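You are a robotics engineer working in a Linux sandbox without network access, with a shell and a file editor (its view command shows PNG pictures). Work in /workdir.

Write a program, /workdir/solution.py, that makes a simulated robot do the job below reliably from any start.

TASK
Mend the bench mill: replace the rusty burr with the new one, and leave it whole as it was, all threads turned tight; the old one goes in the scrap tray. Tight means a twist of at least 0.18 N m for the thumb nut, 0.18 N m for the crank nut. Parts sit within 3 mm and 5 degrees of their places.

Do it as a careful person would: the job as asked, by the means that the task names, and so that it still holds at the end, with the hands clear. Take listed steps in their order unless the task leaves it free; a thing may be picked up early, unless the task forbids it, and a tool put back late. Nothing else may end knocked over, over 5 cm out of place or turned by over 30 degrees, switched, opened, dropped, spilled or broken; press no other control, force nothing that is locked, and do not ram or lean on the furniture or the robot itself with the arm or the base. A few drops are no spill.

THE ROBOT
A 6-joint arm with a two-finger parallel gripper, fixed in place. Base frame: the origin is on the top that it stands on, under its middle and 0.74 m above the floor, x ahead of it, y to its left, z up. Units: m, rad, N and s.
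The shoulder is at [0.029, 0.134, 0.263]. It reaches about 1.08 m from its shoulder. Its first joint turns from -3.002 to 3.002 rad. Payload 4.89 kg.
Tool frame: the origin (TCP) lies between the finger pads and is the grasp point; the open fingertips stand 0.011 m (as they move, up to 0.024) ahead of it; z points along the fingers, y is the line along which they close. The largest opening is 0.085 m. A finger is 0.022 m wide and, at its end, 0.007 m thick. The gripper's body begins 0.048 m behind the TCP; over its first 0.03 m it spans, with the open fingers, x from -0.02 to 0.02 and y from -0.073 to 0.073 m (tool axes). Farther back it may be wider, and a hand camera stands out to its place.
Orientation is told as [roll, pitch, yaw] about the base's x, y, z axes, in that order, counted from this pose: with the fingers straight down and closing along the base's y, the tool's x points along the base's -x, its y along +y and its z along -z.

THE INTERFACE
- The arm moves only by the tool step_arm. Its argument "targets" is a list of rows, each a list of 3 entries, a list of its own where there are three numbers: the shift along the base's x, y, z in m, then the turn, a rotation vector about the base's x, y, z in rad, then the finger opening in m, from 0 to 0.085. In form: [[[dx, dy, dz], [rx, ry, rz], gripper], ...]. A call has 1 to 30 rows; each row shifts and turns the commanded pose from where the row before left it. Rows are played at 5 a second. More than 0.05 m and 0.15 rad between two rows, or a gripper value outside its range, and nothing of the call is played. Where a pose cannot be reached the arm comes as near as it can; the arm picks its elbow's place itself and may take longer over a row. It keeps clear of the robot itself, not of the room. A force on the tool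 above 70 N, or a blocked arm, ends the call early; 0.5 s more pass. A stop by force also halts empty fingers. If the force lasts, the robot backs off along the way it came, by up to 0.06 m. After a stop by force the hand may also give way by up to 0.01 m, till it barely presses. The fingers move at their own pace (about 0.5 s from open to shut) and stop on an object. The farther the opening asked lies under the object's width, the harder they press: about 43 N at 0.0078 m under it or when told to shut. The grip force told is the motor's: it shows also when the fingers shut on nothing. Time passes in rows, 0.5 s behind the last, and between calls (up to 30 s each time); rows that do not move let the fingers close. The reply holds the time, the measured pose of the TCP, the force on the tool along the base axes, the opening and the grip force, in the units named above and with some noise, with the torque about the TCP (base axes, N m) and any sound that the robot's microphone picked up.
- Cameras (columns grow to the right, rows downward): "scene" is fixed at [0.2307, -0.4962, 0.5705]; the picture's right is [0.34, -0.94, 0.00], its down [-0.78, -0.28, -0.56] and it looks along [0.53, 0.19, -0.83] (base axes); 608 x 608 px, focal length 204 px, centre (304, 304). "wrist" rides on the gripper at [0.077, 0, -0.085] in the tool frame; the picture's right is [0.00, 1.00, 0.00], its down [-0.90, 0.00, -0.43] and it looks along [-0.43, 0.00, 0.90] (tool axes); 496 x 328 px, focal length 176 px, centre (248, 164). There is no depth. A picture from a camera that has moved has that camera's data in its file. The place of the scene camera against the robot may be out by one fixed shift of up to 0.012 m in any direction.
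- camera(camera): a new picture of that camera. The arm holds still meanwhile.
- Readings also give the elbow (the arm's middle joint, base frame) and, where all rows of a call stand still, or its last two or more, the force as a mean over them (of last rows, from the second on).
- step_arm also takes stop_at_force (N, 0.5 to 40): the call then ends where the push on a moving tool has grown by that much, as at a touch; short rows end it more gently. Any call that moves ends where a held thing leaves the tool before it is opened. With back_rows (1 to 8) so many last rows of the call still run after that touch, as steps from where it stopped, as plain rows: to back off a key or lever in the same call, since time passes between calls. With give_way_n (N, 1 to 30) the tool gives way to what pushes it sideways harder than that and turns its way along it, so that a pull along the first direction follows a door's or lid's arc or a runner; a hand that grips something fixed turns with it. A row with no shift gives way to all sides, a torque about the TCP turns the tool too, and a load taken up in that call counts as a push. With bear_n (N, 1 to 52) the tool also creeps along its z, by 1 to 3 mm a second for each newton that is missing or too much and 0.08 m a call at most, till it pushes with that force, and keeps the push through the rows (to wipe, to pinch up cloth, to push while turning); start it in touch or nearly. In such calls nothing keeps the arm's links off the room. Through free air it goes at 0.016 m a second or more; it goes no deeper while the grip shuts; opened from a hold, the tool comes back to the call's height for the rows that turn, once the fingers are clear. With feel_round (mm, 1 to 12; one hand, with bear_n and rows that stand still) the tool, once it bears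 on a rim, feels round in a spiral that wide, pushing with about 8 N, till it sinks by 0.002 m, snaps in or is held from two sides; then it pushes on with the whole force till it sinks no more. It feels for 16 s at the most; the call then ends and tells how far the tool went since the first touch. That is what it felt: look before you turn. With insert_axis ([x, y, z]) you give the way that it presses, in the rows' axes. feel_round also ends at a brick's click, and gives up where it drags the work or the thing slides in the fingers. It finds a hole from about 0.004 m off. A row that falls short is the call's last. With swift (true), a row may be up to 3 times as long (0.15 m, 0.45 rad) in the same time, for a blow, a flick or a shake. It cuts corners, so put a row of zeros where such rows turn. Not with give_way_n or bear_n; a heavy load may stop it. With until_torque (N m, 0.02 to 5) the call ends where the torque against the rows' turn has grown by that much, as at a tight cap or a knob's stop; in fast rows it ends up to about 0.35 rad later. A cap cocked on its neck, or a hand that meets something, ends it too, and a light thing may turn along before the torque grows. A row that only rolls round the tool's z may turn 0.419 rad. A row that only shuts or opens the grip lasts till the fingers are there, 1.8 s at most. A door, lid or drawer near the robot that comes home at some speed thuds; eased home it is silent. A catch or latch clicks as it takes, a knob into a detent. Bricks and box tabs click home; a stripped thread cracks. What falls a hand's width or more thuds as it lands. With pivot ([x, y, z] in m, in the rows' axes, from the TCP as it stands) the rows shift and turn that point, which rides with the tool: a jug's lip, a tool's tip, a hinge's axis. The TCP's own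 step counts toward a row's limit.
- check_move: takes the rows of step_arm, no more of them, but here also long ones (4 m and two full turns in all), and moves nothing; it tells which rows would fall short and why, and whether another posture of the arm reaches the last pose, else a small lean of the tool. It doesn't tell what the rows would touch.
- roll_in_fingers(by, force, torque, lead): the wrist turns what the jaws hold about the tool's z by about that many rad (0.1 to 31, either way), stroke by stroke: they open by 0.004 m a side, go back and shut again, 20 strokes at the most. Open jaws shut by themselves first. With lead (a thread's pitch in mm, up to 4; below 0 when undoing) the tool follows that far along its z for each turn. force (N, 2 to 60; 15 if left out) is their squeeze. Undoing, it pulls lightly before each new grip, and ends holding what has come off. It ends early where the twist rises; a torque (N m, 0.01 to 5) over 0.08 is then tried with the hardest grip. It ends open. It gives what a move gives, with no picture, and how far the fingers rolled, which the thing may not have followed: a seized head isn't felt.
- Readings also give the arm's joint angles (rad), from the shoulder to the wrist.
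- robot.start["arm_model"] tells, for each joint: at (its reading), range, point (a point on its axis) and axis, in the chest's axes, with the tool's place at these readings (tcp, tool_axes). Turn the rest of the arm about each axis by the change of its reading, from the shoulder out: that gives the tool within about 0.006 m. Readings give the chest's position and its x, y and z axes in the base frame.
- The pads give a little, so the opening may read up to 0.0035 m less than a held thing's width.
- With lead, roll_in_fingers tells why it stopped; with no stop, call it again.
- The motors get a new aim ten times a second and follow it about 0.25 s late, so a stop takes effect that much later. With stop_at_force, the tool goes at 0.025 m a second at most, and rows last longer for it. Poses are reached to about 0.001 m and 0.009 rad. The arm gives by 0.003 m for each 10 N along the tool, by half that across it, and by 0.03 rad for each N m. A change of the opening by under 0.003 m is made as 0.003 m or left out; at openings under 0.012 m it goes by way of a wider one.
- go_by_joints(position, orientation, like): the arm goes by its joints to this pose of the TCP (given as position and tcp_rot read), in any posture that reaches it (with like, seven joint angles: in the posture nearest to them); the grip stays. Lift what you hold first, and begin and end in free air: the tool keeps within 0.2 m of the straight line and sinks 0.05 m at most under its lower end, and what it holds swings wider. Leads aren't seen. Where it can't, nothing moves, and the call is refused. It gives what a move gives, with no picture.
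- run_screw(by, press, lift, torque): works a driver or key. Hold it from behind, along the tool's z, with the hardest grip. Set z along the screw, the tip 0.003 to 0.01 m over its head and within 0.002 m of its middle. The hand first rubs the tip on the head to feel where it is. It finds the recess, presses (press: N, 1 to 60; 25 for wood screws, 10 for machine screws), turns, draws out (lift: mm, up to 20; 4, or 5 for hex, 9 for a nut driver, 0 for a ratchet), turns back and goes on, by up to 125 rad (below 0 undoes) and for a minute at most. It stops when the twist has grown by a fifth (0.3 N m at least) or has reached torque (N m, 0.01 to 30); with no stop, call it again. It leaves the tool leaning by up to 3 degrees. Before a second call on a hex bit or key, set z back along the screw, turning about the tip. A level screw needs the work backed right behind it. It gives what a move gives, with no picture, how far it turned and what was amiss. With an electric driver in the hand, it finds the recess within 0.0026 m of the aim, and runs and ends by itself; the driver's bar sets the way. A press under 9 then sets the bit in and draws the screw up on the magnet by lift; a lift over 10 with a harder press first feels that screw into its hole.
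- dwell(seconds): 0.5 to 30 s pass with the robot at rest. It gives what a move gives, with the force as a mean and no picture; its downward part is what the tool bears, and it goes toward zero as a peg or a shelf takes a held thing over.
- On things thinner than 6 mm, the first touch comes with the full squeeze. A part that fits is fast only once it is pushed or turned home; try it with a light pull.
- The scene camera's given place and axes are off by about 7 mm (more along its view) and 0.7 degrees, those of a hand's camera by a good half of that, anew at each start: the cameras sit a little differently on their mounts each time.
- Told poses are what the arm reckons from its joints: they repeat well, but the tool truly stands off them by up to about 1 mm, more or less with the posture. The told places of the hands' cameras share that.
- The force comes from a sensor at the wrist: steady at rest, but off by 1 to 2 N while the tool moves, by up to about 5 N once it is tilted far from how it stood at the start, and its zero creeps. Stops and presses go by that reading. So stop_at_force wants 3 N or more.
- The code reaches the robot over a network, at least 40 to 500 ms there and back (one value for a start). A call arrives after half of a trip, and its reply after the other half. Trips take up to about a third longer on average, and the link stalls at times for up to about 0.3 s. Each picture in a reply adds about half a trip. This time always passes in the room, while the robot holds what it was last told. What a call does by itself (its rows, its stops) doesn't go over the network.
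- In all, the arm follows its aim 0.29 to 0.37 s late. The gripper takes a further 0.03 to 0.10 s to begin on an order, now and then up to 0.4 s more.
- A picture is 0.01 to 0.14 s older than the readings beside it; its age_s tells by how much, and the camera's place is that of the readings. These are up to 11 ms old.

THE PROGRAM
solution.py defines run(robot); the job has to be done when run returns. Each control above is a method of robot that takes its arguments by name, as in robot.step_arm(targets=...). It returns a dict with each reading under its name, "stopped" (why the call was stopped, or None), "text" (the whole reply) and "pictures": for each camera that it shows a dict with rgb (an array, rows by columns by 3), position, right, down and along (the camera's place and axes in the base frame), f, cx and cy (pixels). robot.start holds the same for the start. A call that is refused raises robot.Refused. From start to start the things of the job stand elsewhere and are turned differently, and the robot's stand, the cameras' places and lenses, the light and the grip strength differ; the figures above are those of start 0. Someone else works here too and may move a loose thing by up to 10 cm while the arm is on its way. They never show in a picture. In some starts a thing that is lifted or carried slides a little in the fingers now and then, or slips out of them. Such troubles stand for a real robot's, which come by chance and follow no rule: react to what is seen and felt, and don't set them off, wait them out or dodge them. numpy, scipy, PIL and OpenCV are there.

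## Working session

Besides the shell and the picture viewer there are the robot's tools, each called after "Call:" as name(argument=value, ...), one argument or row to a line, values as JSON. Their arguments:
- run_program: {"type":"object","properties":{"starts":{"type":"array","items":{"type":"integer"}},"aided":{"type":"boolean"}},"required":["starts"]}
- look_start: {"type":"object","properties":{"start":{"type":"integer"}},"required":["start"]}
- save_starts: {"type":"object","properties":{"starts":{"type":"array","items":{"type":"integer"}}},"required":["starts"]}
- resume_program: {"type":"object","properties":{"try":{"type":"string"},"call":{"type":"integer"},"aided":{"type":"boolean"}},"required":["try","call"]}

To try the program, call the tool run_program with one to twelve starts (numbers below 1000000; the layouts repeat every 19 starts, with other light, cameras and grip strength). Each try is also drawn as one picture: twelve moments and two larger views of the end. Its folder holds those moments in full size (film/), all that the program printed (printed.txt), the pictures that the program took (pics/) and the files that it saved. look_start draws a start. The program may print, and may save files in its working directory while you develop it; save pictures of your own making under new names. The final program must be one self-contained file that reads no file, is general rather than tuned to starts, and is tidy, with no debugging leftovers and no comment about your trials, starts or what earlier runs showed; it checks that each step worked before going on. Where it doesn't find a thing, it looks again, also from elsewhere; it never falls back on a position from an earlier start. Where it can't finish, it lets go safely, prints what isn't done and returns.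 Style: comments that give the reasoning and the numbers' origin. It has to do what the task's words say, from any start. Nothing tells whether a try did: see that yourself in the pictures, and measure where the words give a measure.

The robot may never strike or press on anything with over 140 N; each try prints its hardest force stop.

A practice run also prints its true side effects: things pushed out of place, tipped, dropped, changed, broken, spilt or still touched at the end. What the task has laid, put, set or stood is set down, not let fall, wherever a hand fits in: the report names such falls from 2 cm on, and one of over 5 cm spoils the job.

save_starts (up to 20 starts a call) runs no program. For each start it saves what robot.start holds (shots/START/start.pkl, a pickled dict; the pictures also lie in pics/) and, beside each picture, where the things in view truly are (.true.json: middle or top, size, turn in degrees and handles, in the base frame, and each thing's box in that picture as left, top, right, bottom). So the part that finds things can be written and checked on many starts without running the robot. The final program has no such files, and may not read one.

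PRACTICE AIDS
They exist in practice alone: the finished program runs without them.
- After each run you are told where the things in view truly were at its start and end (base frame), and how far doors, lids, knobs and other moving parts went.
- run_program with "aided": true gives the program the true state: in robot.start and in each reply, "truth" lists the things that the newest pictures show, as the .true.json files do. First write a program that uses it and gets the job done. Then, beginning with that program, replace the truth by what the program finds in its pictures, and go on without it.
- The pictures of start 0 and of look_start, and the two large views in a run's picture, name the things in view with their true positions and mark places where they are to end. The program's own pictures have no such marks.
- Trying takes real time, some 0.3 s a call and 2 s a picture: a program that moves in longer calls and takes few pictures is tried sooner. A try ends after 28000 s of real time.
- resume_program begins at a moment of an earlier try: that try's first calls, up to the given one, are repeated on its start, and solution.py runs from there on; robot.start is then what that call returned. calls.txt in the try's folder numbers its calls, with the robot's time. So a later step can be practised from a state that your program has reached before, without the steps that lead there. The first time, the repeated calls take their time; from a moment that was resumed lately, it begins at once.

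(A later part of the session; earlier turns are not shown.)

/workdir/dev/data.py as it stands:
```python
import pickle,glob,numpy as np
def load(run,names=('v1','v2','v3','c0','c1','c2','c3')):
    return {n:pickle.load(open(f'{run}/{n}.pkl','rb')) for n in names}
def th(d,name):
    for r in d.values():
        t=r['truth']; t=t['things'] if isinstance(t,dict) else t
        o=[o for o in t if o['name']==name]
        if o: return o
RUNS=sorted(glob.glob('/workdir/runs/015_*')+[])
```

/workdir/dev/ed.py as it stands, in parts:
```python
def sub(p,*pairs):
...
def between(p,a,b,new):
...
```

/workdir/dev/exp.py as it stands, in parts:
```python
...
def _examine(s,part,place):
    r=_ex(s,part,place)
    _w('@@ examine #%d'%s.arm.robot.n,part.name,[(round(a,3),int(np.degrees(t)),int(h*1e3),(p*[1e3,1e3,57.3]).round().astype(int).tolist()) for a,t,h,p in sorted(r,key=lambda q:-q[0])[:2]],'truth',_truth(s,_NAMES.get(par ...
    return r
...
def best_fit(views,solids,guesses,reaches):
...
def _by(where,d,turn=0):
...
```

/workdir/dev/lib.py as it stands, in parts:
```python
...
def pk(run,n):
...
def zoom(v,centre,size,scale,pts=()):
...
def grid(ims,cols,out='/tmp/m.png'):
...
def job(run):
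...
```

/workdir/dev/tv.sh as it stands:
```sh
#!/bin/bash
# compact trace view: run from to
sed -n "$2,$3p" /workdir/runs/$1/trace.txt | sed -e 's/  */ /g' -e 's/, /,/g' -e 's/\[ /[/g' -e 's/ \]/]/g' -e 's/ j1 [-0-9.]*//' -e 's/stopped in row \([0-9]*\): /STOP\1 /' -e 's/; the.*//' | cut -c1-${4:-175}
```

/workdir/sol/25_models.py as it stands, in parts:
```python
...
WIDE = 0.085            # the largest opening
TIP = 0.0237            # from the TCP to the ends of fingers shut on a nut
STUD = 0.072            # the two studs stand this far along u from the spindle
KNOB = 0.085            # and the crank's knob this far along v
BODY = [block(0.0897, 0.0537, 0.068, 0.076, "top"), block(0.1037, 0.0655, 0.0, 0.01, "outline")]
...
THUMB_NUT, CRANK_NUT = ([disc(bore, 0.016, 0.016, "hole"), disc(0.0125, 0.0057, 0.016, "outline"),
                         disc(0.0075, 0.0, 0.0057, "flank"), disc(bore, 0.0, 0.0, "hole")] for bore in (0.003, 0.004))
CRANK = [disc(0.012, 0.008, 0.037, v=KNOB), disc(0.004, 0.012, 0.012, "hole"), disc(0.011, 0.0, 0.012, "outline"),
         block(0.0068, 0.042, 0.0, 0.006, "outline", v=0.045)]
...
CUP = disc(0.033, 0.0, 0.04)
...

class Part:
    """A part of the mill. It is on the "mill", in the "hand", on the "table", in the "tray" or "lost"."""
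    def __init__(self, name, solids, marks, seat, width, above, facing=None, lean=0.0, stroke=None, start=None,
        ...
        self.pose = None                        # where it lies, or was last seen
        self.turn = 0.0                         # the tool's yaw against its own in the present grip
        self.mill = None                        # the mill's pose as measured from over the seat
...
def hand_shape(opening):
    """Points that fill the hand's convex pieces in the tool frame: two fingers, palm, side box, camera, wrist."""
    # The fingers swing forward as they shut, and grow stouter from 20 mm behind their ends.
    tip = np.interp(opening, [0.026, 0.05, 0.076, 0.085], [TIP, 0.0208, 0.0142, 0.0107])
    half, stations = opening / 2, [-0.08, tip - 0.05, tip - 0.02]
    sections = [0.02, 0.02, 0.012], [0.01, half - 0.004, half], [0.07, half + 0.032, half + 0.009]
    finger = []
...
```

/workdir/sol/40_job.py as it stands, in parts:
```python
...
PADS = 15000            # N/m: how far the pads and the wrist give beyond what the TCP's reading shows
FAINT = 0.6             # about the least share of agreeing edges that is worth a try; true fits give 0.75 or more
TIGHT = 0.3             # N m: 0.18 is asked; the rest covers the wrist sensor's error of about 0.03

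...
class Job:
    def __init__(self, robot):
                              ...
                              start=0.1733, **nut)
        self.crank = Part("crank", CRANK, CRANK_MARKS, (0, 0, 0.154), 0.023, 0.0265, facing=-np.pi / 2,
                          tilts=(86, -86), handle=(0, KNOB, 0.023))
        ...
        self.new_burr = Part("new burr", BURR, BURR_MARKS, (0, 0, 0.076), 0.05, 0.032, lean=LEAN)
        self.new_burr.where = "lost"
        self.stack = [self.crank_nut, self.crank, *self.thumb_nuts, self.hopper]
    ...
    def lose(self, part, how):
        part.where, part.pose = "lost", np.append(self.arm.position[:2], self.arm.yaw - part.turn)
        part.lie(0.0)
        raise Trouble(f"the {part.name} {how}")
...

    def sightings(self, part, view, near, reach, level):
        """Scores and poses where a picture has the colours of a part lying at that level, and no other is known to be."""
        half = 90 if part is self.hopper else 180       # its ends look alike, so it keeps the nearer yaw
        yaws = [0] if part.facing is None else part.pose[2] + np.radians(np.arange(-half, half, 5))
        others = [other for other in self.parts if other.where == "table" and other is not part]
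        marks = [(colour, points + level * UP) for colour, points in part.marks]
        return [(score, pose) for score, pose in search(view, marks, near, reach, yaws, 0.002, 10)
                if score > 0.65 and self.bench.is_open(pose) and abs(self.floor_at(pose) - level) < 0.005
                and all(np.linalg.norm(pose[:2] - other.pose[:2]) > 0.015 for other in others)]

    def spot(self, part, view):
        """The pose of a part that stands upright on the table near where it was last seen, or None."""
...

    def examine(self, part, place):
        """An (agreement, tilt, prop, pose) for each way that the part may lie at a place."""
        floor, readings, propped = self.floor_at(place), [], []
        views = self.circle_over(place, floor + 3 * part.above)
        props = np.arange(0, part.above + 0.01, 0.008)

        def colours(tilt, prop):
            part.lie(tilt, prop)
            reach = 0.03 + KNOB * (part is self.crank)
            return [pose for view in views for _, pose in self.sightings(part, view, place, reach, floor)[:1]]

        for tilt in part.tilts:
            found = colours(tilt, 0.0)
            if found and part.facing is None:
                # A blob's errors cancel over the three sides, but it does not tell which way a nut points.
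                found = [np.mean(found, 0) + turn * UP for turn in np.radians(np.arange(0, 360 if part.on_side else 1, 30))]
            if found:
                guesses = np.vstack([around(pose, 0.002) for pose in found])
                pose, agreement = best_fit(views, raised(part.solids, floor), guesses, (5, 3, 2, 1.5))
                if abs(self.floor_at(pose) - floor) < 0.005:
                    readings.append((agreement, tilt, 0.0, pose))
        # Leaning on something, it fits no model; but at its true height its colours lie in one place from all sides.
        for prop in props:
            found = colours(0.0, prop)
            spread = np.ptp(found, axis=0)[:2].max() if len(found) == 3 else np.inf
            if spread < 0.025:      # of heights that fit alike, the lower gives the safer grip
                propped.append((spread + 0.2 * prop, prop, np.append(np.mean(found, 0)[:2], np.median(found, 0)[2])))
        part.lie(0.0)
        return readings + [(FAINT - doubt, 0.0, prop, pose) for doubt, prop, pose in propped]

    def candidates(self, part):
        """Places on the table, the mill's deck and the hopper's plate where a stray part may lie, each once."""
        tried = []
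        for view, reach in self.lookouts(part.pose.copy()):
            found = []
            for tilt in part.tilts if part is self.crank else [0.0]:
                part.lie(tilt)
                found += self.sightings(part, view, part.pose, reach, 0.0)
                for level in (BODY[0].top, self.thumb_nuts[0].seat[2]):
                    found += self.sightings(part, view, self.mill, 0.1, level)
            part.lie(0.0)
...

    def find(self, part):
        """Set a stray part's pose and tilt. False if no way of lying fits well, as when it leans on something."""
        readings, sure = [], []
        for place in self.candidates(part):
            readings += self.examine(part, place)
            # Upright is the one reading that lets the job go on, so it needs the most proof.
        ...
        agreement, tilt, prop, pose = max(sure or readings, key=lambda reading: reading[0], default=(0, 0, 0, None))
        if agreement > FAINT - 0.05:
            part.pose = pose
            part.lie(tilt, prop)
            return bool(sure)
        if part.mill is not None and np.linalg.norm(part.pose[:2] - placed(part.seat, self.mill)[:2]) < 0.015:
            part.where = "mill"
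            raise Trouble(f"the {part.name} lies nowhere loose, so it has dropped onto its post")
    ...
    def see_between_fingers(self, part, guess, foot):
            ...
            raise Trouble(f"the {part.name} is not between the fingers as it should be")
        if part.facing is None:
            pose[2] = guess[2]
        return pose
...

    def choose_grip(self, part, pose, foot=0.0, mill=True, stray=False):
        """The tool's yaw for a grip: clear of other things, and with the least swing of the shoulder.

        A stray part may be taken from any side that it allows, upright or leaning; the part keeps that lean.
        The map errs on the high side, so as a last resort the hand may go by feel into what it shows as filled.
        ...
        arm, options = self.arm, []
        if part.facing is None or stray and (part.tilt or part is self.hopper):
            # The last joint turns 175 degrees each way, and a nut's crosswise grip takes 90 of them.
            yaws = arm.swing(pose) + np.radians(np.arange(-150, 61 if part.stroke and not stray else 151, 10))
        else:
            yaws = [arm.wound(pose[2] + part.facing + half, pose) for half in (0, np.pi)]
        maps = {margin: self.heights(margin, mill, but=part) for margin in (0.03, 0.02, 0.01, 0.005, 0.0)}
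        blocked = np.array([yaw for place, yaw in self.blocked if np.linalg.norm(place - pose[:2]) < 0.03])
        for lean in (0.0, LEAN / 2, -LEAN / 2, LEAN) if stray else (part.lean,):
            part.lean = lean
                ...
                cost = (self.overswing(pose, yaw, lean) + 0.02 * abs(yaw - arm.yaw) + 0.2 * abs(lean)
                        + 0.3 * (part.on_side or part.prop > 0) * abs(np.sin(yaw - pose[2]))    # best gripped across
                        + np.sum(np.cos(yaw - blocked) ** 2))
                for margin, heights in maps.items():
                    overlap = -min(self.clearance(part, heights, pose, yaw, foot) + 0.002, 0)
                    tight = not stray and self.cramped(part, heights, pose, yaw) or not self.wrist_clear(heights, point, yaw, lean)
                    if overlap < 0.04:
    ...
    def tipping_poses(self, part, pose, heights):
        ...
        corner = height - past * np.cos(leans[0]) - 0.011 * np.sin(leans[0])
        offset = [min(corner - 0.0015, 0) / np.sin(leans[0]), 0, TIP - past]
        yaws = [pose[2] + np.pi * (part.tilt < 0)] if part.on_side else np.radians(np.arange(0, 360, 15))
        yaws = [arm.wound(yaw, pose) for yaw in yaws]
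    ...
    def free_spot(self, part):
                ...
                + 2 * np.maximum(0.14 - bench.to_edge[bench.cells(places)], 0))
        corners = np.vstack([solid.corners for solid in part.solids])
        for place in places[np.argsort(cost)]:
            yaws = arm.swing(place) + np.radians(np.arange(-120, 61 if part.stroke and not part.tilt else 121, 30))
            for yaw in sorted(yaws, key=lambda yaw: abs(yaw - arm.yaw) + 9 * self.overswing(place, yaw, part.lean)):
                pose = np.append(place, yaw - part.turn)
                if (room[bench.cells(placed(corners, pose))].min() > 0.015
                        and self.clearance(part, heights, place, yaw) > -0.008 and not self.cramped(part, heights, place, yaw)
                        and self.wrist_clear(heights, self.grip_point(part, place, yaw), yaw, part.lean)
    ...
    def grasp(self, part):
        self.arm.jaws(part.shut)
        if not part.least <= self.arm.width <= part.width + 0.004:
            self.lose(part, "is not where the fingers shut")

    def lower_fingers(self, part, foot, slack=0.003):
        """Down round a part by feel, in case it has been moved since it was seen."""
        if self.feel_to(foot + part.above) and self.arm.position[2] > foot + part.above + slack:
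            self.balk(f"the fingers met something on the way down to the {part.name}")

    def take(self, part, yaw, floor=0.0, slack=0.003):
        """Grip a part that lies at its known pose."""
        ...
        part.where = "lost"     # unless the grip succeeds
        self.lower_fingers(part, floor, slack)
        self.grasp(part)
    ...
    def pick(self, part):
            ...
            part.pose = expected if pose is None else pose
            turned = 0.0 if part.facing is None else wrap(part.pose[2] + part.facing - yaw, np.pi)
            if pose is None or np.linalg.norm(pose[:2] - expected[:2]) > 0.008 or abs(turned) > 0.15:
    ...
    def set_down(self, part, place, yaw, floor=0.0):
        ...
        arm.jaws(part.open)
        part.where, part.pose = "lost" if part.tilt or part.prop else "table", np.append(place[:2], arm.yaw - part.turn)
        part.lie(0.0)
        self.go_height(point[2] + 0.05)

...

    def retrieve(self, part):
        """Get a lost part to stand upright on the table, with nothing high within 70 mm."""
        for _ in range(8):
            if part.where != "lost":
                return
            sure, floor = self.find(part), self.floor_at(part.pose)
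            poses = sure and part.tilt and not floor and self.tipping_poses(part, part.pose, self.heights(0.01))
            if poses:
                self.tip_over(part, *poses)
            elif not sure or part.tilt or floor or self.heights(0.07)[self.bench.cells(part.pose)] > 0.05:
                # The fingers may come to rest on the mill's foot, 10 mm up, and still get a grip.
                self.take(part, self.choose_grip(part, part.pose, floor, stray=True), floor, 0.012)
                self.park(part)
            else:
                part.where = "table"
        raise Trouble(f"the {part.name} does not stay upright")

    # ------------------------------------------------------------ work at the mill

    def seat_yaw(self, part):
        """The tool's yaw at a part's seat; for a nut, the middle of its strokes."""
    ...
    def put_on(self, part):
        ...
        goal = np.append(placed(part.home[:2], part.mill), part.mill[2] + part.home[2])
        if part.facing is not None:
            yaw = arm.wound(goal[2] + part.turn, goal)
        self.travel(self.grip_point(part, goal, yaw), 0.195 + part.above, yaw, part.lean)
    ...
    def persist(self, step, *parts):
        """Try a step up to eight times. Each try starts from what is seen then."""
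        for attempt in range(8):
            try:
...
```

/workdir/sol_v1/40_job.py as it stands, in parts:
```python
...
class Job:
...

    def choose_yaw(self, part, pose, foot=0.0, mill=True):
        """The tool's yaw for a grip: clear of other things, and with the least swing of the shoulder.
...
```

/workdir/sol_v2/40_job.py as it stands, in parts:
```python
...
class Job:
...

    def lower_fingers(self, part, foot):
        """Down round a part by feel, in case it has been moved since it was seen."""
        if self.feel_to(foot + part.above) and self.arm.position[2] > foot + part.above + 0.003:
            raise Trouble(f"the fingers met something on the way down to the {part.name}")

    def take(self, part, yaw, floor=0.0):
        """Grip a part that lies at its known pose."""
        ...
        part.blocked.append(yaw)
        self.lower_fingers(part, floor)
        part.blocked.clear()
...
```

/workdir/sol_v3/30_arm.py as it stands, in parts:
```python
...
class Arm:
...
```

```bash
cd /workdir && python3 - <<'E'
exec(open('dev/ed.py').read())
sub('sol/40_job.py',
("FAINT = 0.6             # about the least share of agreeing edges that is worth a try; true fits give 0.75 or more\n",""),
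("floor, readings, propped = self.floor_at(place), [], []","floor, readings = self.floor_at(place), []"),
("        props = np.arange(0, part.above + 0.01, 0.008)\n",""),
("        for prop in props:\n","        for prop in np.arange(0, part.above + 0.01, 0.008) if floor < BODY[0].top else ():\n"),
("""            if spread < 0.025:      # of heights that fit alike, the lower gives the safer grip
                propped.append((spread + 0.2 * prop, prop, np.append(np.mean(found, 0)[:2], np.median(found, 0)[2])))
""","""            if spread < 0.025:      # this ranks as a poor fit; of like heights, the lower gives the safer grip
                pose = np.append(np.mean(found, 0)[:2], np.median(found, 0)[2])
                readings.append((0.6 - spread - 0.2 * prop, 0.0, prop, pose))
"""),
("        return readings + [(FAINT - doubt, 0.0, prop, pose) for doubt, prop, pose in propped]\n","        return readings\n"),
("""        if agreement > FAINT - 0.05:
            part.pose = pose
            part.lie(tilt, prop)
            return bool(sure)
        if part.mill is not None and np.linalg.norm(part.pose[:2] - placed(part.seat, self.mill)[:2]) < 0.015:
""","""        over_post = part.mill is not None and np.linalg.norm(part.pose[:2] - placed(part.seat, self.mill)[:2]) < 0.015
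        if sure or agreement > 0.55 and not (over_post and part.slipped):
            part.pose = pose
            part.lie(tilt, prop)
            return bool(sure)
        if over_post:
"""),
("""        part.where, part.pose = "lost", np.append(self.arm.position[:2]""","""        part.slipped = part.where == "hand"
        part.where, part.pose = "lost", np.append(self.arm.position[:2]"""),
("""floor, 0.012)
                self.park(part)""","""floor, 0.012)
                if self.feel_to(self.arm.aim[2] + 0.02, 14):
                    part.where = "lost"
                    self.balk("what the fingers hold does not come up")
                self.park(part)"""))
sub('sol/25_models.py',("        self.turn = 0.0   ","        self.slipped = False                    # whether it fell from the hand when it was last lost\n        self.turn = 0.0   "))
s=open('dev/exp.py').read()
s=s.replace("(round(a,3),","(round(float(a),3),"); open('dev/exp.py','w').write(s)
E
dev/build.sh && sed -i 's/for attempt in range(8):/for attempt in range(4):/' solution.py && cat dev/exp.py >> solution.py && cat >> solution.py <<'E'
_THROWS=[[],[(0.15,0.0,(0.0,-0.10)),(0.15,0.0,(0.03,0.11))],[],[],[(0.16,0.0,_by('mill',-0.13)),(0.16,0.0,_by('mill',-0.12)),(0.24,0.0,_by('mill',-0.06)),(0.24,0.0,_by('mill',0.05,1.2)),(0.24,0.0,_by('mill',0.03,-1.9))]]
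E
python3 -m py_compile solution.py
```

```text
1516 solution.py
```

Call:
run_program(
  starts=[201,208],
  aided=true,
)

```text
start 201: the program ran to its end; ended at 935 s after 370 calls; force stops 0; side effects: none; picture: runs/034_start201/film.png
truly, at the start (base frame, m): bench mill middle [0.468, -0.348, 0.089], turned 13.0 degrees; grinding cone middle [0.468, -0.348, 0.086], turned 13.0 degrees; burr middle [0.268, -0.341, 0.011], turned 102.0 degrees; copper hopper middle [0.468, -0.348, 0.123], turned 13.0 degrees; mill crank middle [0.459, -0.307, 0.173], turned 103.0 degrees; thumb nut middle [0.398, -0.365, 0.112], turned 13.0 degrees; thumb nut middle [0.538, -0.331, 0.112], turned 13.0 degrees; crank nut middle [0.468, -0.348, 0.174], turned 13.0 degrees; rusty burr middle [0.468, -0.348, 0.087], turned 13.0 degrees; burr scrap top [0.702, -0.38, 0.004], turned 0.0 degrees; scrap tray middle [0.702, -0.38, 0.013], turned 0.0 degrees; leaflet middle [0.645, -0.07, 0.133], turned -1.0 degrees; white grounds cup middle [0.587, -0.595, 0.019], turned -14.0 degrees
truly, at the end (base frame, m): bench mill middle [0.468, -0.347, 0.089], turned 13.0 degrees; grinding cone middle [0.468, -0.347, 0.086], turned 13.0 degrees; burr middle [0.268, -0.341, 0.011], turned 102.0 degrees; copper hopper middle [0.351, -0.48, 0.035], turned 11.0 degrees; mill crank middle [0.51, -0.434, 0.019], turned -148.0 degrees; thumb nut middle [0.395, -0.513, 0.008], turned 37.0 degrees; thumb nut middle [0.568, -0.468, 0.008], turned 51.0 degrees; crank nut middle [0.469, -0.489, 0.008], turned -168.0 degrees; rusty burr middle [0.468, -0.347, 0.087], turned 13.0 degrees; burr scrap top [0.702, -0.38, 0.004], turned 0.0 degrees
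Trouble: the hand has no room at the crank.
Trouble: the hand has no room at the crank.
Trouble: the hand has no room at the crank.
Trouble: the hand has no room at the crank.
Trouble: the hopper is nowhere to be seen.
Trouble: the hopper is nowhere to be seen.
Trouble: the hopper is nowhere to be seen.
Trouble: the hopper is nowhere to be seen.

start 208: the program ran to its end; ended at 1143 s after 432 calls; force stops 0; side effects: none; picture: runs/034_start208/film.png
truly, at the start (base frame, m): bench mill middle [0.532, -0.411, 0.089], turned 16.0 degrees; grinding cone middle [0.532, -0.411, 0.086], turned 16.0 degrees; burr middle [0.261, -0.354, 0.011], turned 57.0 degrees; copper hopper middle [0.532, -0.411, 0.123], turned 16.0 degrees; mill crank middle [0.52, -0.37, 0.173], turned 106.0 degrees; thumb nut middle [0.463, -0.431, 0.112], turned 16.0 degrees; thumb nut middle [0.601, -0.392, 0.112], turned 16.0 degrees; crank nut middle [0.532, -0.411, 0.174], turned 16.0 degrees; rusty burr middle [0.532, -0.411, 0.087], turned 16.0 degrees; burr scrap top [0.752, -0.38, 0.004], turned 0.0 degrees
truly, at the end (base frame, m): bench mill middle [0.532, -0.41, 0.089], turned 16.0 degrees; grinding cone middle [0.532, -0.41, 0.086], turned 16.0 degrees; burr middle [0.261, -0.354, 0.011], turned 57.0 degrees; copper hopper middle [0.425, -0.521, 0.031], turned 5.0 degrees; mill crank middle [0.591, -0.509, 0.012], turned -160.0 degrees; thumb nut middle [0.451, -0.291, 0.008], turned 20.0 degrees; thumb nut middle [0.693, -0.491, 0.008], turned 58.0 degrees; crank nut middle [0.569, -0.583, 0.008], turned 21.0 degrees; rusty burr middle [0.532, -0.41, 0.087], turned 16.0 degrees; burr scrap top [0.752, -0.38, 0.004], turned 0.0 degrees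; white grounds cup middle [0.637, -0.595, 0.019], turned -14.0 degrees; scrap tray middle [0.752, -0.38, 0.013], turned 0.0 degrees
Trouble: the crank is not where the fingers shut.
Trouble: the crank slipped out of the fingers.
Trouble: the crank is not where the fingers shut.
Trouble: the crank is not where the fingers shut.
Trouble: the hopper is not where the fingers shut.
Trouble: the hopper is not where the fingers shut.
Trouble: the hopper is not where the fingers shut.
Trouble: the hopper is not where the fingers shut.
```

```bash
cd /workdir && for r in 034_start201 034_start208; do echo "--- $r"; grep "@@\|!!" runs/$r/trace.txt | cut -c1-200; done
```

```text
--- 034_start201
@@ throw crank 0.15 0.0
!! TROUBLE the crank thrown
@@ examine #82 crank [(0.916, 0, 0, [545, -412, 122]), (0.59, 0, 0, [552, -410, 122])] truth [([0.51, -0.434, 0.019], -148.0, 0)]
!! TROUBLE the hand has no room at the crank
@@ examine #95 crank [(0.904, 0, 0, [545, -412, 122]), (0.59, 0, 0, [547, -407, 127])] truth [([0.51, -0.434, 0.019], -148.0, 0)]
!! TROUBLE the hand has no room at the crank
@@ examine #108 crank [(0.925, 0, 0, [545, -412, 122]), (0.59, 0, 0, [549, -408, 127])] truth [([0.51, -0.434, 0.019], -148.0, 0)]
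!! TROUBLE the hand has no room at the crank
@@ examine #121 crank [(0.916, 0, 0, [545, -412, 122]), (0.59, 0, 0, [550, -408, 122])] truth [([0.51, -0.434, 0.019], -148.0, 0)]
!! TROUBLE the hand has no room at the crank
!! TROUBLE eight tries at a step failed
@@ FAILED eight tries at a step failed
@@ throw hopper 0.16 0.0
!! TROUBLE the hopper thrown
@@ examine #298 hopper [(0.243, 0, 0, [359, -472, 5])] truth [([0.351, -0.48, 0.035], 11.0, 75)]
!! TROUBLE the hopper is nowhere to be seen
@@ examine #317 hopper [(0.218, 0, 0, [358, -472, 48])] truth [([0.351, -0.48, 0.035], 11.0, 75)]
!! TROUBLE the hopper is nowhere to be seen
@@ examine #336 hopper [(0.21, 0, 0, [357, -472, 16])] truth [([0.351, -0.48, 0.035], 11.0, 75)]
!! TROUBLE the hopper is nowhere to be seen
@@ examine #355 hopper [(0.229, 0, 0, [359, -472, 48])] truth [([0.351, -0.48, 0.035], 11.0, 75)]
!! TROUBLE the hopper is nowhere to be seen
!! TROUBLE eight tries at a step failed
@@ FAILED eight tries at a step failed
--- 034_start208
@@ throw crank 0.15 0.0
!! TROUBLE the crank thrown
@@ examine #82 crank [(0.914, -86, 0, [558, -535, 127]), (0.444, 0, 0, [616, -468, 125])] truth [([0.59, -0.505, 0.012], -144.0, 86)]
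!! TROUBLE the crank is not where the fingers shut
@@ examine #98 crank [(0.927, -86, 0, [557, -533, 125]), (0.582, 0, 0, [608, -462, 143])] truth [([0.59, -0.505, 0.012], -145.0, 86)]
!! TROUBLE the crank slipped out of the fingers
@@ examine #116 crank [(0.868, -86, 0, [554, -529, 115]), (0.586, 0, 0, [616, -467, 130])] truth [([0.592, -0.507, 0.012], -155.0, 86)]
!! TROUBLE the crank is not where the fingers shut
@@ examine #133 crank [(0.851, -86, 0, [553, -529, 114]), (0.588, 0, 0, [618, -467, 130])] truth [([0.591, -0.507, 0.012], -157.0, 86)]
!! TROUBLE the crank is not where the fingers shut
!! TROUBLE eight tries at a step failed
@@ FAILED eight tries at a step failed
@@ throw hopper 0.16 0.0
!! TROUBLE the hopper thrown
@@ examine #309 hopper [(0.591, 0, 16, [424, -518, 4]), (0.588, 0, 8, [424, -518, 4])] truth [([0.425, -0.521, 0.031], 5.0, 14)]
!! TROUBLE the hopper is not where the fingers shut
@@ examine #334 hopper [(0.589, 0, 16, [423, -519, 3]), (0.588, 0, 8, [423, -518, 3])] truth [([0.425, -0.521, 0.031], 5.0, 14)]
@@ examine #344 hopper [(0.591, 0, 16, [423, -520, 3]), (0.588, 0, 8, [423, -519, 3])] truth [([0.425, -0.521, 0.031], 5.0, 14)]
!! TROUBLE the hopper is not where the fingers shut
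@@ examine #367 hopper [(0.589, 0, 16, [423, -518, 3]), (0.588, 0, 8, [423, -519, 3])] truth [([0.425, -0.521, 0.031], 5.0, 14)]
@@ examine #377 hopper [(0.589, 0, 16, [423, -519, 3]), (0.588, 0, 8, [423, -519, 3])] truth [([0.425, -0.521, 0.031], 5.0, 14)]
!! TROUBLE the hopper is not where the fingers shut
@@ examine #400 hopper [(0.59, 0, 0, [425, -517, 8]), (0.589, 0, 16, [423, -519, 3])] truth [([0.425, -0.521, 0.031], 5.0, 14)]
@@ examine #410 hopper [(0.591, 0, 16, [423, -519, 3]), (0.586, 0, 8, [423, -519, 3])] truth [([0.425, -0.521, 0.031], 5.0, 14)]
!! TROUBLE the hopper is not where the fingers shut
!! TROUBLE eight tries at a step failed
@@ FAILED eight tries at a step failed
```

```bash
cd /workdir && grep -B3 "not where the fingers\|slipped out" runs/034_start208/trace.txt | grep -v "^--" | sed -e 's/  */ /g' -e 's/, /,/g' | cut -c1-170 | head -36; cat > /tmp/t6.py <<'E'
exec(open('/workdir/dev/lib.py').read())
ims=[]
for run,n,c in [('034_start201',82,(.51,-.434,.02)),('034_start201',298,(.351,-.48,.03)),('034_start208',82,(.59,-.505,.01)),('034_start208',309,(.425,-.521,.03))]:
    T=open(f'/workdir/runs/{run}/trace.txt').read(); pics=[int(x) for x in re.findall(r'#(\d+) PIC (?:examine|circle_over)',T)]
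    for k in [k for k in pics if k<=n][-3:]: ims.append(zoom(pk(run,k),c,(400,260),2))
grid(ims,3)
E
python3 /tmp/t6.py
```

```text
#84 233.7 go<travel [ 557.7 -533.6 76.7] [0.003,-0.003,0.742] F [0.5,1.3,-0.1] Mz 0.02 w 0.0384 j1 -1.005 
#85 237.7 feel_to<feel_to [ 557.9 -533.9 36.9] [0.005,-0.005,0.742] F [0.6,-0.1,1.5] Mz 0.03 w 0.0384 j1 -1.005 stop_at_force stopped in row 16: the force on the tool cha
#86 239.0 grasp<take [ 558.6 -534.6 41. ] [0.003,-0.005,0.742] F [0.6,0.4,7.7] Mz -0.02 w 0.0276 j1 -1.005 
!! TROUBLE the crank is not where the fingers shut
#101 278.4 feel_to<feel_to [ 556.7 -532.6 37.2] [0.0,0.002,0.909] F [0.2,0.6,1.1] Mz 0.02 w 0.0381 j1 -1.005 stop_at_force stopped in row 14: the force on the tool change
#102 279.7 grasp<take [ 557.8 -534.3 43.2] [-0.004,0.004,0.909] F [1.1,-0.8,11.4] Mz 0.0 w 0.0228 j1 -1.005 
#103 281.3 feel_to<feel_to [ 556.9 -532.7 48.8] [0.0,0.004,0.909] F [0.7,0.5,-0.4] Mz -0.01 w 0.006 j1 -1.004 stop_at_force stopped in row 5: the held thing left the tool
!! TROUBLE the crank slipped out of the fingers
#118 317.4 go<travel [ 554. -529.1 76.4] [0.003,-0.005,1.44] F [0.6,0.5,0.1] Mz 0.02 w 0.0381 j1 -1.005 
#119 321.8 feel_to<feel_to [ 554.3 -529.5 26.5] [0.003,-0.005,1.44] F [0.4,0.0,0.0] Mz 0.02 w 0.0381 j1 -1.005 stop_at_force 
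#120 323.1 grasp<take [ 554.3 -529.5 26.7] [0.003,-0.003,1.44] F [0.0,0.6,0.6] Mz 0.03 w 0.0276 j1 -1.005 
!! TROUBLE the crank is not where the fingers shut
#135 359.9 go<travel [ 553.2 -528.4 76.5] [-0.005,0.006,1.435] F [0.3,0.5,0.3] Mz 0.01 w 0.0381 j1 -1.007 
#136 364.3 feel_to<feel_to [ 553.3 -528.2 26.3] [-0.005,0.006,1.435] F [-0.5,0.7,0.7] Mz 0.02 w 0.0381 j1 -1.005 stop_at_force 
#137 365.6 grasp<take [ 553.2 -528.1 26.5] [-0.004,0.006,1.435] F [-0.5,0.6,0.9] Mz 0.02 w 0.0273 j1 -1.005 
!! TROUBLE the crank is not where the fingers shut
#320 868.0 go<travel [ 424. -517.5 115. ] [0.0,-0.004,0.042] F [0.1,-0.4,0.6] Mz 0.01 w 0.0852 j1 -1.173 
#321 872.3 feel_to<feel_to [ 423.9 -518.1 65.3] [0.0,-0.004,0.042] F [-0.4,-0.3,0.4] Mz 0.02 w 0.0852 j1 -1.173 stop_at_force 
#322 873.7 grasp<take [ 423.9 -518.2 65.4] [0.0,-0.004,0.051] F [-0.3,-0.5,0.4] Mz 0.02 w 0.0663 j1 -1.173 
!! TROUBLE the hopper is not where the fingers shut
#353 959.0 go<travel [ 422.5 -519.4 114.7] [-0.002,0.003,0.047] F [0.1,0.0,0.8] Mz 0.01 w 0.0852 j1 -1.173 
#354 963.4 feel_to<feel_to [ 422.9 -519.1 64.6] [-0.002,0.003,0.047] F [-0.2,0.2,0.6] Mz 0.01 w 0.0852 j1 -1.173 stop_at_force 
#355 964.7 grasp<take [ 422.8 -519.2 64.7] [-0.002,0.003,0.047] F [-0.1,0.2,0.5] Mz 0.0 w 0.0663 j1 -1.173 
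!! TROUBLE the hopper is not where the fingers shut
#386 1047.9 go<travel [ 422.4 -517.5 114.8] [0.002,0.0,0.044] F [-0.3,0.2,1.5] Mz 0.02 w 0.0852 j1 -1.175 
#387 1052.2 feel_to<feel_to [ 423.2 -517.2 65. ] [0.002,0.0,0.044] F [0.0,0.5,1.4] Mz 0.0 w 0.0852 j1 -1.173 stop_at_force 
#388 1053.5 grasp<take [ 422.3 -518. 64.9] [0.002,0.0,0.044] F [0.1,0.3,1.0] Mz 0.01 w 0.0663 j1 -1.175 
!! TROUBLE the hopper is not where the fingers shut
#419 1136.7 go<travel [ 422.8 -518.9 115. ] [-0.002,-0.002,0.045] F [0.6,-0.2,0.2] Mz -0.01 w 0.0852 j1 -1.175 
#420 1141.0 feel_to<feel_to [ 423.2 -518.8 64.9] [-0.002,-0.002,0.045] F [0.2,0.1,1.1] Mz 0.01 w 0.0852 j1 -1.175 stop_at_force 
#421 1142.4 grasp<take [ 423.2 -518.9 64.9] [-0.002,-0.002,0.045] F [0.3,-0.1,1.2] Mz 0.01 w 0.0663 j1 -1.175 
!! TROUBLE the hopper is not where the fingers shut
```

View /tmp/m.png

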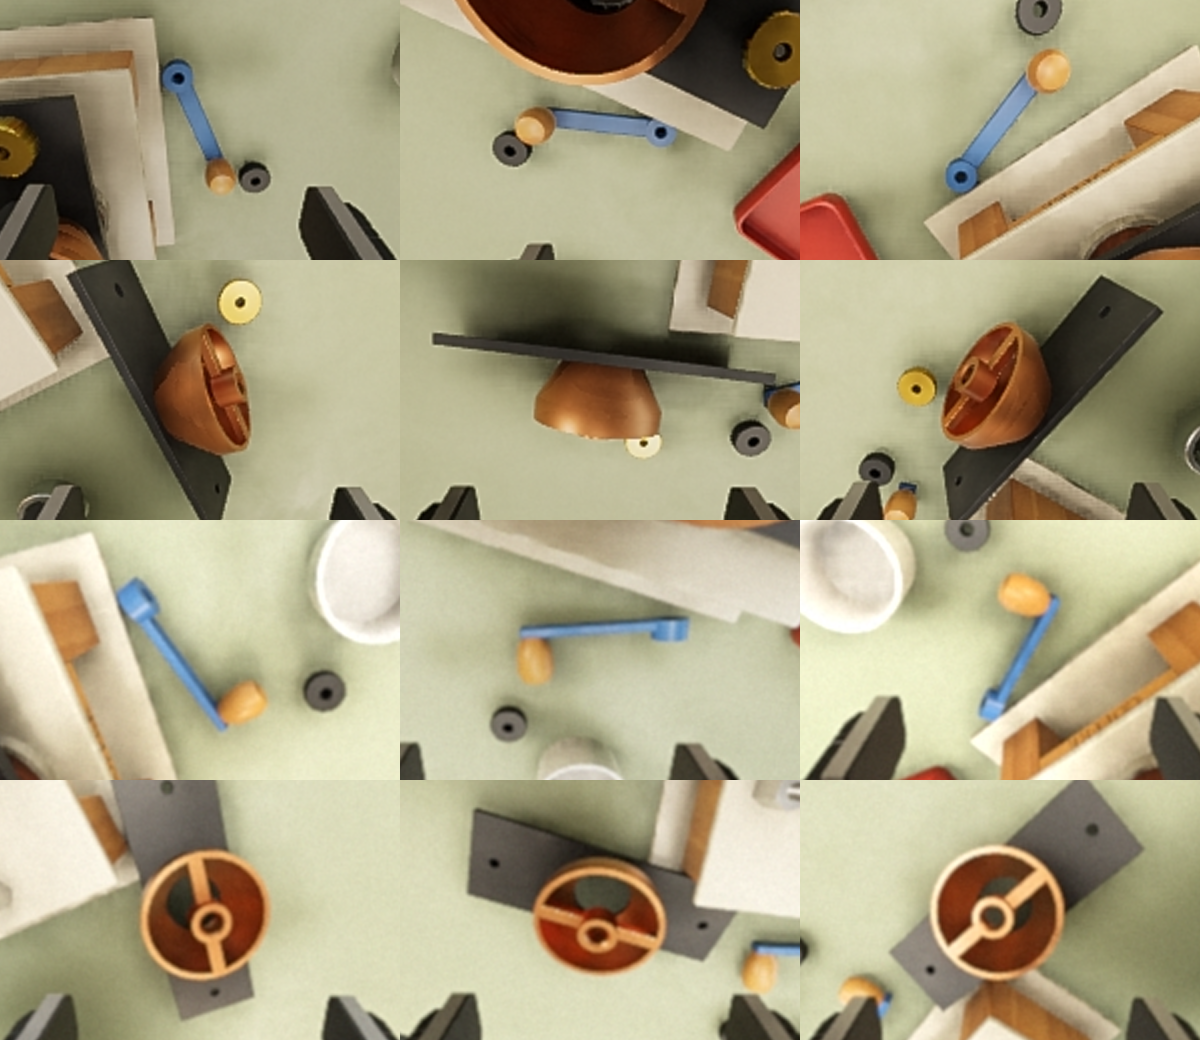

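```bash
cd /workdir && cat > /tmp/t7.py <<'E'
exec(open('/workdir/dev/lib.py').read())
j=job('034_start208'); s,p=search_all(j.views,CUP_MARKS,j.mill,[0]); j.bench.fixed=j.bench.heights([([CUP],p)],0.0)
j.crank_nut.where='table'; j.crank_nut.pose=np.array([.569,-.583,0]); c=j.crank; c.where='lost'; c.pose=np.array([.558,-.535,np.radians(127)]); c.lie(np.radians(-86))
for yaw in np.radians([127,-53,43,82]):
    print(int(np.degrees(yaw)),[(round(j.clearance(c,j.heights(m,but=c),c.pose,yaw),3),bool(j.wrist_clear(j.heights(m,but=c),j.grip_point(c,c.pose,yaw),yaw,0))) for m in (0.03,.02,.01,.005,0)])
print(np.degrees(j.arm.swing(c.pose)), np.degrees(j.choose_grip(c,c.pose,stray=True)))
E
python3 /tmp/t7.py; dev/tv.sh 034_start208 1 400 130 | grep -A4 "@@ examine #82"
```

```text
127 [(np.float64(-0.031), True), (np.float64(-0.012), True), (np.float64(0.004), True), (np.float64(0.004), True), (np.float64(0.004), True)]
-53 [(np.float64(-0.069), True), (np.float64(-0.031), True), (np.float64(-0.031), True), (np.float64(-0.031), True), (np.float64(-0.031), True)]
43 [(np.float64(-0.073), True), (np.float64(-0.034), True), (np.float64(-0.012), True), (np.float64(0.004), True), (np.float64(0.004), True)]
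82 [(np.float64(-0.031), True), (np.float64(-0.012), True), (np.float64(0.004), True), (np.float64(0.004), True), (np.float64(0.004), True)]
-57.61531220035388 -37.61531220035388
@@ examine #82 crank [(0.914,-86,0,[558,-535,127]),(0.444,0,0,[616,-468,125])] truth [([0.59,-0.505,0.012],-144.0,86)]
#84 233.7 go<travel [557.7 -533.6 76.7] [0.003,-0.003,0.742] F [0.5,1.3,-0.1] Mz 0.02 w 0.0384 
#85 237.7 feel_to<feel_to [557.9 -533.9 36.9] [0.005,-0.005,0.742] F [0.6,-0.1,1.5] Mz 0.03 w 0.0384 stop_at_force STOP16 the forc
#86 239.0 grasp<take [558.6 -534.6 41.] [0.003,-0.005,0.742] F [0.6,0.4,7.7] Mz -0.02 w 0.0276 
!! TROUBLE the crank is not where the fingers shut
```

```bash
cd /workdir && python3 - <<'E'
exec(open('dev/ed.py').read())
between('sol/25_models.py','class Part:','@cache','''def finger_tip(opening):
    """From the TCP to the fingers' ends, which swing forward as they shut."""
    return np.interp(opening, [0.026, 0.05, 0.076, 0.085], [0.0237, 0.0208, 0.0142, 0.0107])


class Part:
    """A part of the mill. It is on the "mill", in the "hand", on the "table", in the "tray" or "lost".

    It is modelled either as standing, with the grip that its seat needs, or as a stray that has been dropped.
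    """

    def __init__(self, name, solids, marks, seat, width, above, handle, lean=0.0, facing=None, tilts=(), hinge=0.0,
                 stroke=None, start=None):
        self.name = name
        self.upright = solids, marks, above, lean       # the TCP's height over its foot when gripped; the hand's lean
        self.seat = np.array(seat, float)       # its foot's place in the mill's frame
        self.width = width                      # across the jaws
        self.handle = np.array(handle, float)   # a round place by which a stray can be gripped from any side
        self.facing = facing                    # the tool's yaw against its own; None if it is round
        self.tilts = np.radians([0, *tilts])    # the ways in which it can come to rest
        self.hinge = hinge                      # the direction, from u, in which it tips
        self.stroke = stroke                    # a nut: how far the hand has room to turn it at a time
        self.start = start                      # a nut: its foot's height where the thread begins
        self.where = "mill"
        self.pose = None                        # where it lies, or was last seen
        self.slipped = False                    # whether it fell from the hand when it was last lost
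        self.turn = 0.0                         # the tool's yaw against its own in the present grip
        self.mill = None                        # the mill's pose as measured from over the seat
        self.home = None                        # its pose in that frame, as the gripping hand saw it
        self.stand()

    long = property(lambda self: self.facing is not None)
    on_side = property(lambda self: 0 < abs(self.tilt) < 3)
    shut = property(lambda self: self.least - 0.006)    # well under its width, for the full squeeze

    def stand(self):
        self.stray, self.tilt, self.prop = False, 0.0, 0.0
        self.solids, self.marks, self.above, self.lean = self.upright
        self.open = min(self.width + 0.015, WIDE)
        self.least, self.most = self.width - 0.004, self.width + 0.004      # the jaws may read 3.5 mm off
        self.aside = 0.005      # times the lean's sine: how far the TCP stands off, for the pads to meet it

    def lie(self, tilt=0.0, prop=0.0):
        """Model it as a stray, tipped so far or propped up so high, with its origin on the floor under its handle."""
        self.stand()
        self.stray, self.tilt, self.prop = True, tilt, prop
        turn = Rotation.from_rotvec(tilt * np.append(heading(self.hinge + np.pi / 2), 0))
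        handle = turn.apply(self.handle)
        shift = np.append(-handle[:2], prop - min(turn.apply(solid.corners)[:, 2].min() for solid in self.solids))
        self.solids, self.handle_height = [solid.moved(shift, turn) for solid in self.solids], handle[2] + shift[2]
        if self.long:       # a round part's marks are those of a blob, which suits any tilt
            self.marks = [(colour, turn.apply(points) + shift) for colour, points in self.marks]
            self.open = min(self.open + 0.014, WIDE)    # room for the knob end to end
        self.least, self.most = self.width / 2, self.open - 0.003
        # The fingertips go 12 mm past the handle, or to 3 mm over the floor.
        self.above = max(self.handle_height - 0.012, 0.003) + finger_tip(self.width)
        self.aside = finger_tip(self.width) - 0.005

    def axis_pose(self):
        """The pose of an upright part's axis."""
        return np.append(placed(-self.handle[:2] * self.stray, self.pose), self.pose[2])

    def rest(self):
        """It lies on the table. Unless it was upright, how it lies has to be seen anew."""
        self.where, self.pose = "lost" if self.tilt or self.prop else "table", self.axis_pose()
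        self.stand()


''')
sub('sol/25_models.py',
("TIP = 0.0237            # from the TCP to the ends of fingers shut on a nut\n",""),
("""    # The fingers swing forward as they shut, and grow stouter from 20 mm behind their ends.
    tip = np.interp(opening, [0.026, 0.05, 0.076, 0.085], [TIP, 0.0208, 0.0142, 0.0107])
    half, stations = opening / 2, [-0.08, tip - 0.05, tip - 0.02]
""","""    tip, half = finger_tip(opening), opening / 2
    stations = [-0.08, tip - 0.05, tip - 0.02]      # the fingers grow stouter from 20 mm behind their ends
"""))
between('sol/40_job.py','        self.crank = Part(','        self.new_burr.where = "lost"','''        self.crank = Part("crank", CRANK, CRANK_MARKS, (0, 0, 0.154), 0.023, 0.0265, (0, KNOB, 0.023),
                          facing=-np.pi / 2, tilts=(86, -86))
        # Beside the hopper's bowl the fingers have room for a quarter turn.
        self.thumb_nuts = [Part("thumb nut", THUMB_NUT, nut_marks("brass"), (u, 0, 0.104), stroke=np.pi / 2,
                                start=0.1103, **nut) for u in (STUD, -STUD)]
        # On its side the hopper rests on its rim and its plate's long edge.
        self.hopper = Part("hopper", HOPPER, HOPPER_MARKS, (0, 0, 0.098), 0.076, 0.049, (0, 0, 0.036),
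                           facing=0.0, tilts=(74, -74), hinge=np.pi / 2)
        burr = dict(seat=(0, 0, 0.076), width=0.05, above=0.032, handle=(0, 0, 0.018), lean=LEAN)
        self.old_burr = Part("rusty burr", BURR, RUST_MARKS, **burr)
        self.new_burr = Part("new burr", BURR, BURR_MARKS, **burr)
''')
between('sol/40_job.py','    def sightings','    def spot(self','''    def sightings(self, part, view, near, reach, level):
        """Scores and poses where a picture has the colours of a part at that level, and nothing else is known to be."""
        half = 90 if part is self.hopper else 180       # its ends look alike, so it keeps the nearer yaw
        yaws = part.pose[2] + np.radians(np.arange(-half, half, 5)) if part.long else [0]
        others = [other for other in self.parts if other.where == "table" and other is not part]
        marks = [(colour, points + level * UP) for colour, points in part.marks]
        return [(score, pose) for score, pose in search(view, marks, near, reach, yaws, 0.002, 10)
                if score > 0.65 and self.bench.is_open(pose) and self.floor_at(pose) < level + 0.005
                and all(np.linalg.norm(pose[:2] - other.pose[:2]) > 0.015 for other in others)]

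''')
between('sol/40_job.py','    def examine','    def find(self','''    def examine(self, part, place):
        """An (agreement, tilt, prop, pose) for each way that a stray may lie at a place."""
        floor, readings = self.floor_at(place), []
        views = self.circle_over(place, floor + 3 * part.above)

        def colours(tilt, level):
            part.lie(tilt)
            return [pose for view in views for _, pose in self.sightings(part, view, place, 0.04, level)[:1]]

        for tilt in part.tilts:
            found = colours(tilt, floor)
            if found and not part.long:
                # A blob's errors cancel over the three sides, but it does not tell which way a nut points.
                found = [np.mean(found, 0) + turn * UP for turn in np.radians(np.arange(0, 360 if part.on_side else 1, 30))]
            if found:
                guesses = np.vstack([around(pose, 0.002) for pose in found])
                pose, agreement = best_fit(views, raised(part.solids, floor), guesses, (5, 3, 2, 1.5))
                if abs(self.floor_at(pose) - floor) < 0.005:
                    readings.append((agreement, tilt, 0.0, pose))
        # Leaning on something, it fits no model; but at its true height its colours lie in one place from all sides.
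        # A long part may lie across the mill; a nut's colours could be taken for the mill's own.
        for level in np.arange(floor, 0.15 if part.long else 0.04, 0.008):
            found = colours(0.0, level)
            spread = np.ptp(found, axis=0)[:2].max() if len(found) == 3 else np.inf
            if spread < 0.025:      # this ranks as a poor fit; of like heights, the lower gives the safer grip
                pose = np.append(np.mean(found, 0)[:2], np.median(found, 0)[2])
                readings.append((0.6 - spread - 0.1 * (level - floor), 0.0, max(level - self.floor_at(pose), 0), pose))
        part.stand()
        return readings

    def candidates(self, part):
        """Places where a stray may lie, each once: on the table, aslant, or on the deck, hopper plate or bowl."""
        tried = []
        for view, reach in self.lookouts(part.pose.copy()):
            found = []
            for tilt in part.tilts if part.long else [0.0]:
                part.lie(tilt)
                found += self.sightings(part, view, part.pose, reach, 0.0)
                for level in (0.04, 0.076, 0.104, 0.14):
                    found += [(score, pose) for score, pose in self.sightings(part, view, self.mill, 0.2, level)
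                              if part.long or self.floor_at(pose) > level - 0.005]
            part.stand()
            count = len(tried)
            for _, place in sorted(found, key=lambda sighting: -sighting[0]):
                if len(tried) < count + 3 and all(np.linalg.norm(place[:2] - old[:2]) > 0.02 for old in tried):
                    tried.append(place)
                    yield place

''')
between('sol/40_job.py','    def retrieve','    # ------------------------------------------------------------ work at','''    def retrieve(self, part):
        """Get a lost part to stand upright on the table, with nothing high within the hand's half-width."""
        for _ in range(8):
            if part.where != "lost":
                return
            sure, floor = self.find(part), self.floor_at(part.pose)
            poses = sure and part.tilt and not floor and self.tipping_poses(part, part.pose, self.heights(0.01))
            if poses:
                self.tip_over(part, *poses)
            elif not sure or part.tilt or floor or self.heights(0.075)[self.bench.cells(part.axis_pose())] > 0.05:
                self.take(part, self.choose_grip(part, part.pose, floor), floor)
                if self.feel_to(self.arm.aim[2] + 0.02, 14):
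                    part.where = "lost"
                    self.balk("what the fingers hold does not come up")
                self.park(part)
            else:
                part.rest()
        raise Trouble(f"the {part.name} does not stay upright")

''')
sub('sol/40_job.py',
("""self.arm.yaw - part.turn)
        part.lie(0.0)""","""self.arm.yaw - part.turn)
        part.stand()"""),
("""        if part.facing is None:
            pose[2] = guess[2]""","""        if not part.long:
            pose[2] = guess[2]"""),
("foot=0.0, mill=True, stray=False):","foot=0.0, mill=True):"),
("A stray part may be taken from any side that it allows, upright or leaning; the part keeps that lean.","A stray may be taken from any side, by an upright or a leaning hand; the part keeps that lean."),
("""        if part.facing is None or stray and (part.tilt or part is self.hopper):
            # The last joint turns 175 degrees each way, and a nut's crosswise grip takes 90 of them.
            yaws = arm.swing(pose) + np.radians(np.arange(-150, 61 if part.stroke and not stray else 151, 10))
        else:
            yaws = [arm.wound(pose[2] + part.facing + half, pose) for half in (0, np.pi)]
""","""        if part.long and not part.stray:
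            yaws = [arm.wound(pose[2] + part.facing + half, pose) for half in (0, np.pi)]
        else:       # the last joint turns 175 degrees each way, and a nut's crosswise grip takes 90 of them
            yaws = arm.swing(pose) + np.radians(np.arange(-160, 61 if part.stroke and not part.stray else 161, 10))
        across = pose[2] + part.hinge * part.on_side        # the firm grip on what lies on its side, and on the hopper
"""),
("if stray else (part.lean,)","if part.stray else (part.lean,)"),
("""                        + 0.3 * (part.on_side or part.prop > 0) * abs(np.sin(yaw - pose[2]))    # best gripped across
""","""                        + 0.5 * (part.on_side or part is self.hopper) * abs(np.sin(yaw - across))
"""),
("tight = not stray and self.cramped","tight = not part.stray and self.cramped"),
("0, TIP - past]","0, finger_tip(part.width) - past]"),
("yaws = [pose[2] + np.pi * (part.tilt < 0)]","yaws = [pose[2] + part.hinge + np.pi * (part.tilt < 0)]"),
("""        corners = np.vstack([solid.corners for solid in part.solids])
""","""        corners = np.vstack([solid.corners for solid in part.solids])
        spare = 0.04 if part.stray and part is self.crank else 0.015        # its next grip is at its other end
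"""),
(".min() > 0.015\n",".min() > spare\n"),
("<= part.width + 0.004:","<= part.most:"),
('''    def lower_fingers(self, part, foot, slack=0.003):
        """Down round a part by feel, in case it has been moved since it was seen."""
''','''    def lower_fingers(self, part, foot):
        """Down round a part by feel, in case it has been moved since it was seen."""
        slack = 0.012 if part.stray else 0.003      # resting on the mill's foot, 10 mm up, they still get a grip
'''),
("def take(self, part, yaw, floor=0.0, slack=0.003):","def take(self, part, yaw, floor=0.0):"),
("self.lower_fingers(part, floor, slack)","self.lower_fingers(part, floor)"),
("turned = 0.0 if part.facing is None else wrap(part.pose[2] + part.facing - yaw, np.pi)","turned = wrap(part.pose[2] + part.facing - yaw, np.pi) if part.long else 0.0"),
("""        part.where, part.pose = "lost" if part.tilt or part.prop else "table", np.append(place[:2], arm.yaw - part.turn)
        part.lie(0.0)
""","""        part.pose = np.append(place[:2], arm.yaw - part.turn)
        part.rest()
"""),
("""        if part.facing is not None:
            yaw = arm.wound(goal[2]""","""        if part.long:
            yaw = arm.wound(goal[2]"""),
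('''        readings, sure = [], []
''','''        readings, sure = [], []
        part.stand()
'''))
E
grep -n "lie(0.0)\|TIP\|facing is\|stray=" sol/*.py; dev/build.sh
cat > /tmp/t5.py <<'E'
exec(open('/workdir/dev/lib.py').read())
for run in sys.argv[1:]:
    j=job(run); T=open(f'/workdir/runs/{run}/trace.txt').read()
    pics=[int(x) for x in re.findall(r'#(\d+) PIC (?:examine|circle_over)',T)]; last=None
    for m in re.finditer(r'@@ examine #(\d+) ([a-z ]*) \[.* truth (.*)',T):
        n=int(m[1]); name=m[2]; part=next(p for p in j.parts if p.name==name)
        if m[3]==last: continue
        last=m[3]
        for p in j.stack: p.where='lost' if j.stack.index(p)<=j.stack.index(part) else 'mill'
        vs=[pk(run,k) for k in pics if k<=n][-3:]; place=np.array(vs[0].arm['position']); truth=min(eval(m[3]),key=lambda t:np.hypot(*(np.array(t[0][:2])-place[:2])))
        if name=='crank': place=np.array(truth[0]); place[:2]+=0.04*heading(np.radians(truth[1]))
        part.pose=np.array([0,0,np.radians(truth[1])+0.3]); j.circle_over=lambda *a: vs
        r=sorted(j.examine(part,place),key=lambda q:-q[0])
        print(run[-3:],n,name,[(round(float(a),3),int(np.degrees(t)),int(h*1e3),(p*[1e3,1e3,57.3]).round().astype(int).tolist()) for a,t,h,p in r[:2]],truth)
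E
python3 /tmp/t5.py 034_start201 034_start208
```

```text
sol/25_models.py:79:    long = property(lambda self: self.facing is not None)
1544 solution.py
201 82 crank [(0.916, 0, 0, [473, -457, -238]), (0.59, 0, 0, [479, -454, -236])] ([0.51, -0.434, 0.019], -148.0, 0)
201 298 hopper [(0.97, -74, 0, [352, -491, 10]), (0.229, 0, 0, [356, -473, 36])] ([0.351, -0.48, 0.035], 11.0, 75)
208 82 crank [(0.92, -86, 0, [558, -535, -233]), (0.592, 0, 0, [554, -526, -217])] ([0.59, -0.505, 0.012], -144.0, 86)
208 98 crank [(0.932, -86, 0, [558, -533, -235]), (0.59, 0, 0, [553, -525, -218])] ([0.59, -0.505, 0.012], -145.0, 86)
208 116 crank [(0.873, -86, 0, [554, -529, -245]), (0.59, 0, 0, [552, -519, -228])] ([0.592, -0.507, 0.012], -155.0, 86)
208 133 crank [(0.851, -86, 0, [553, -529, -246]), (0.59, 0, 0, [550, -519, -230])] ([0.591, -0.507, 0.012], -157.0, 86)
208 309 hopper [(0.59, 0, 16, [423, -518, 2]), (0.589, 0, 8, [424, -518, 2])] ([0.425, -0.521, 0.031], 5.0, 14)
```

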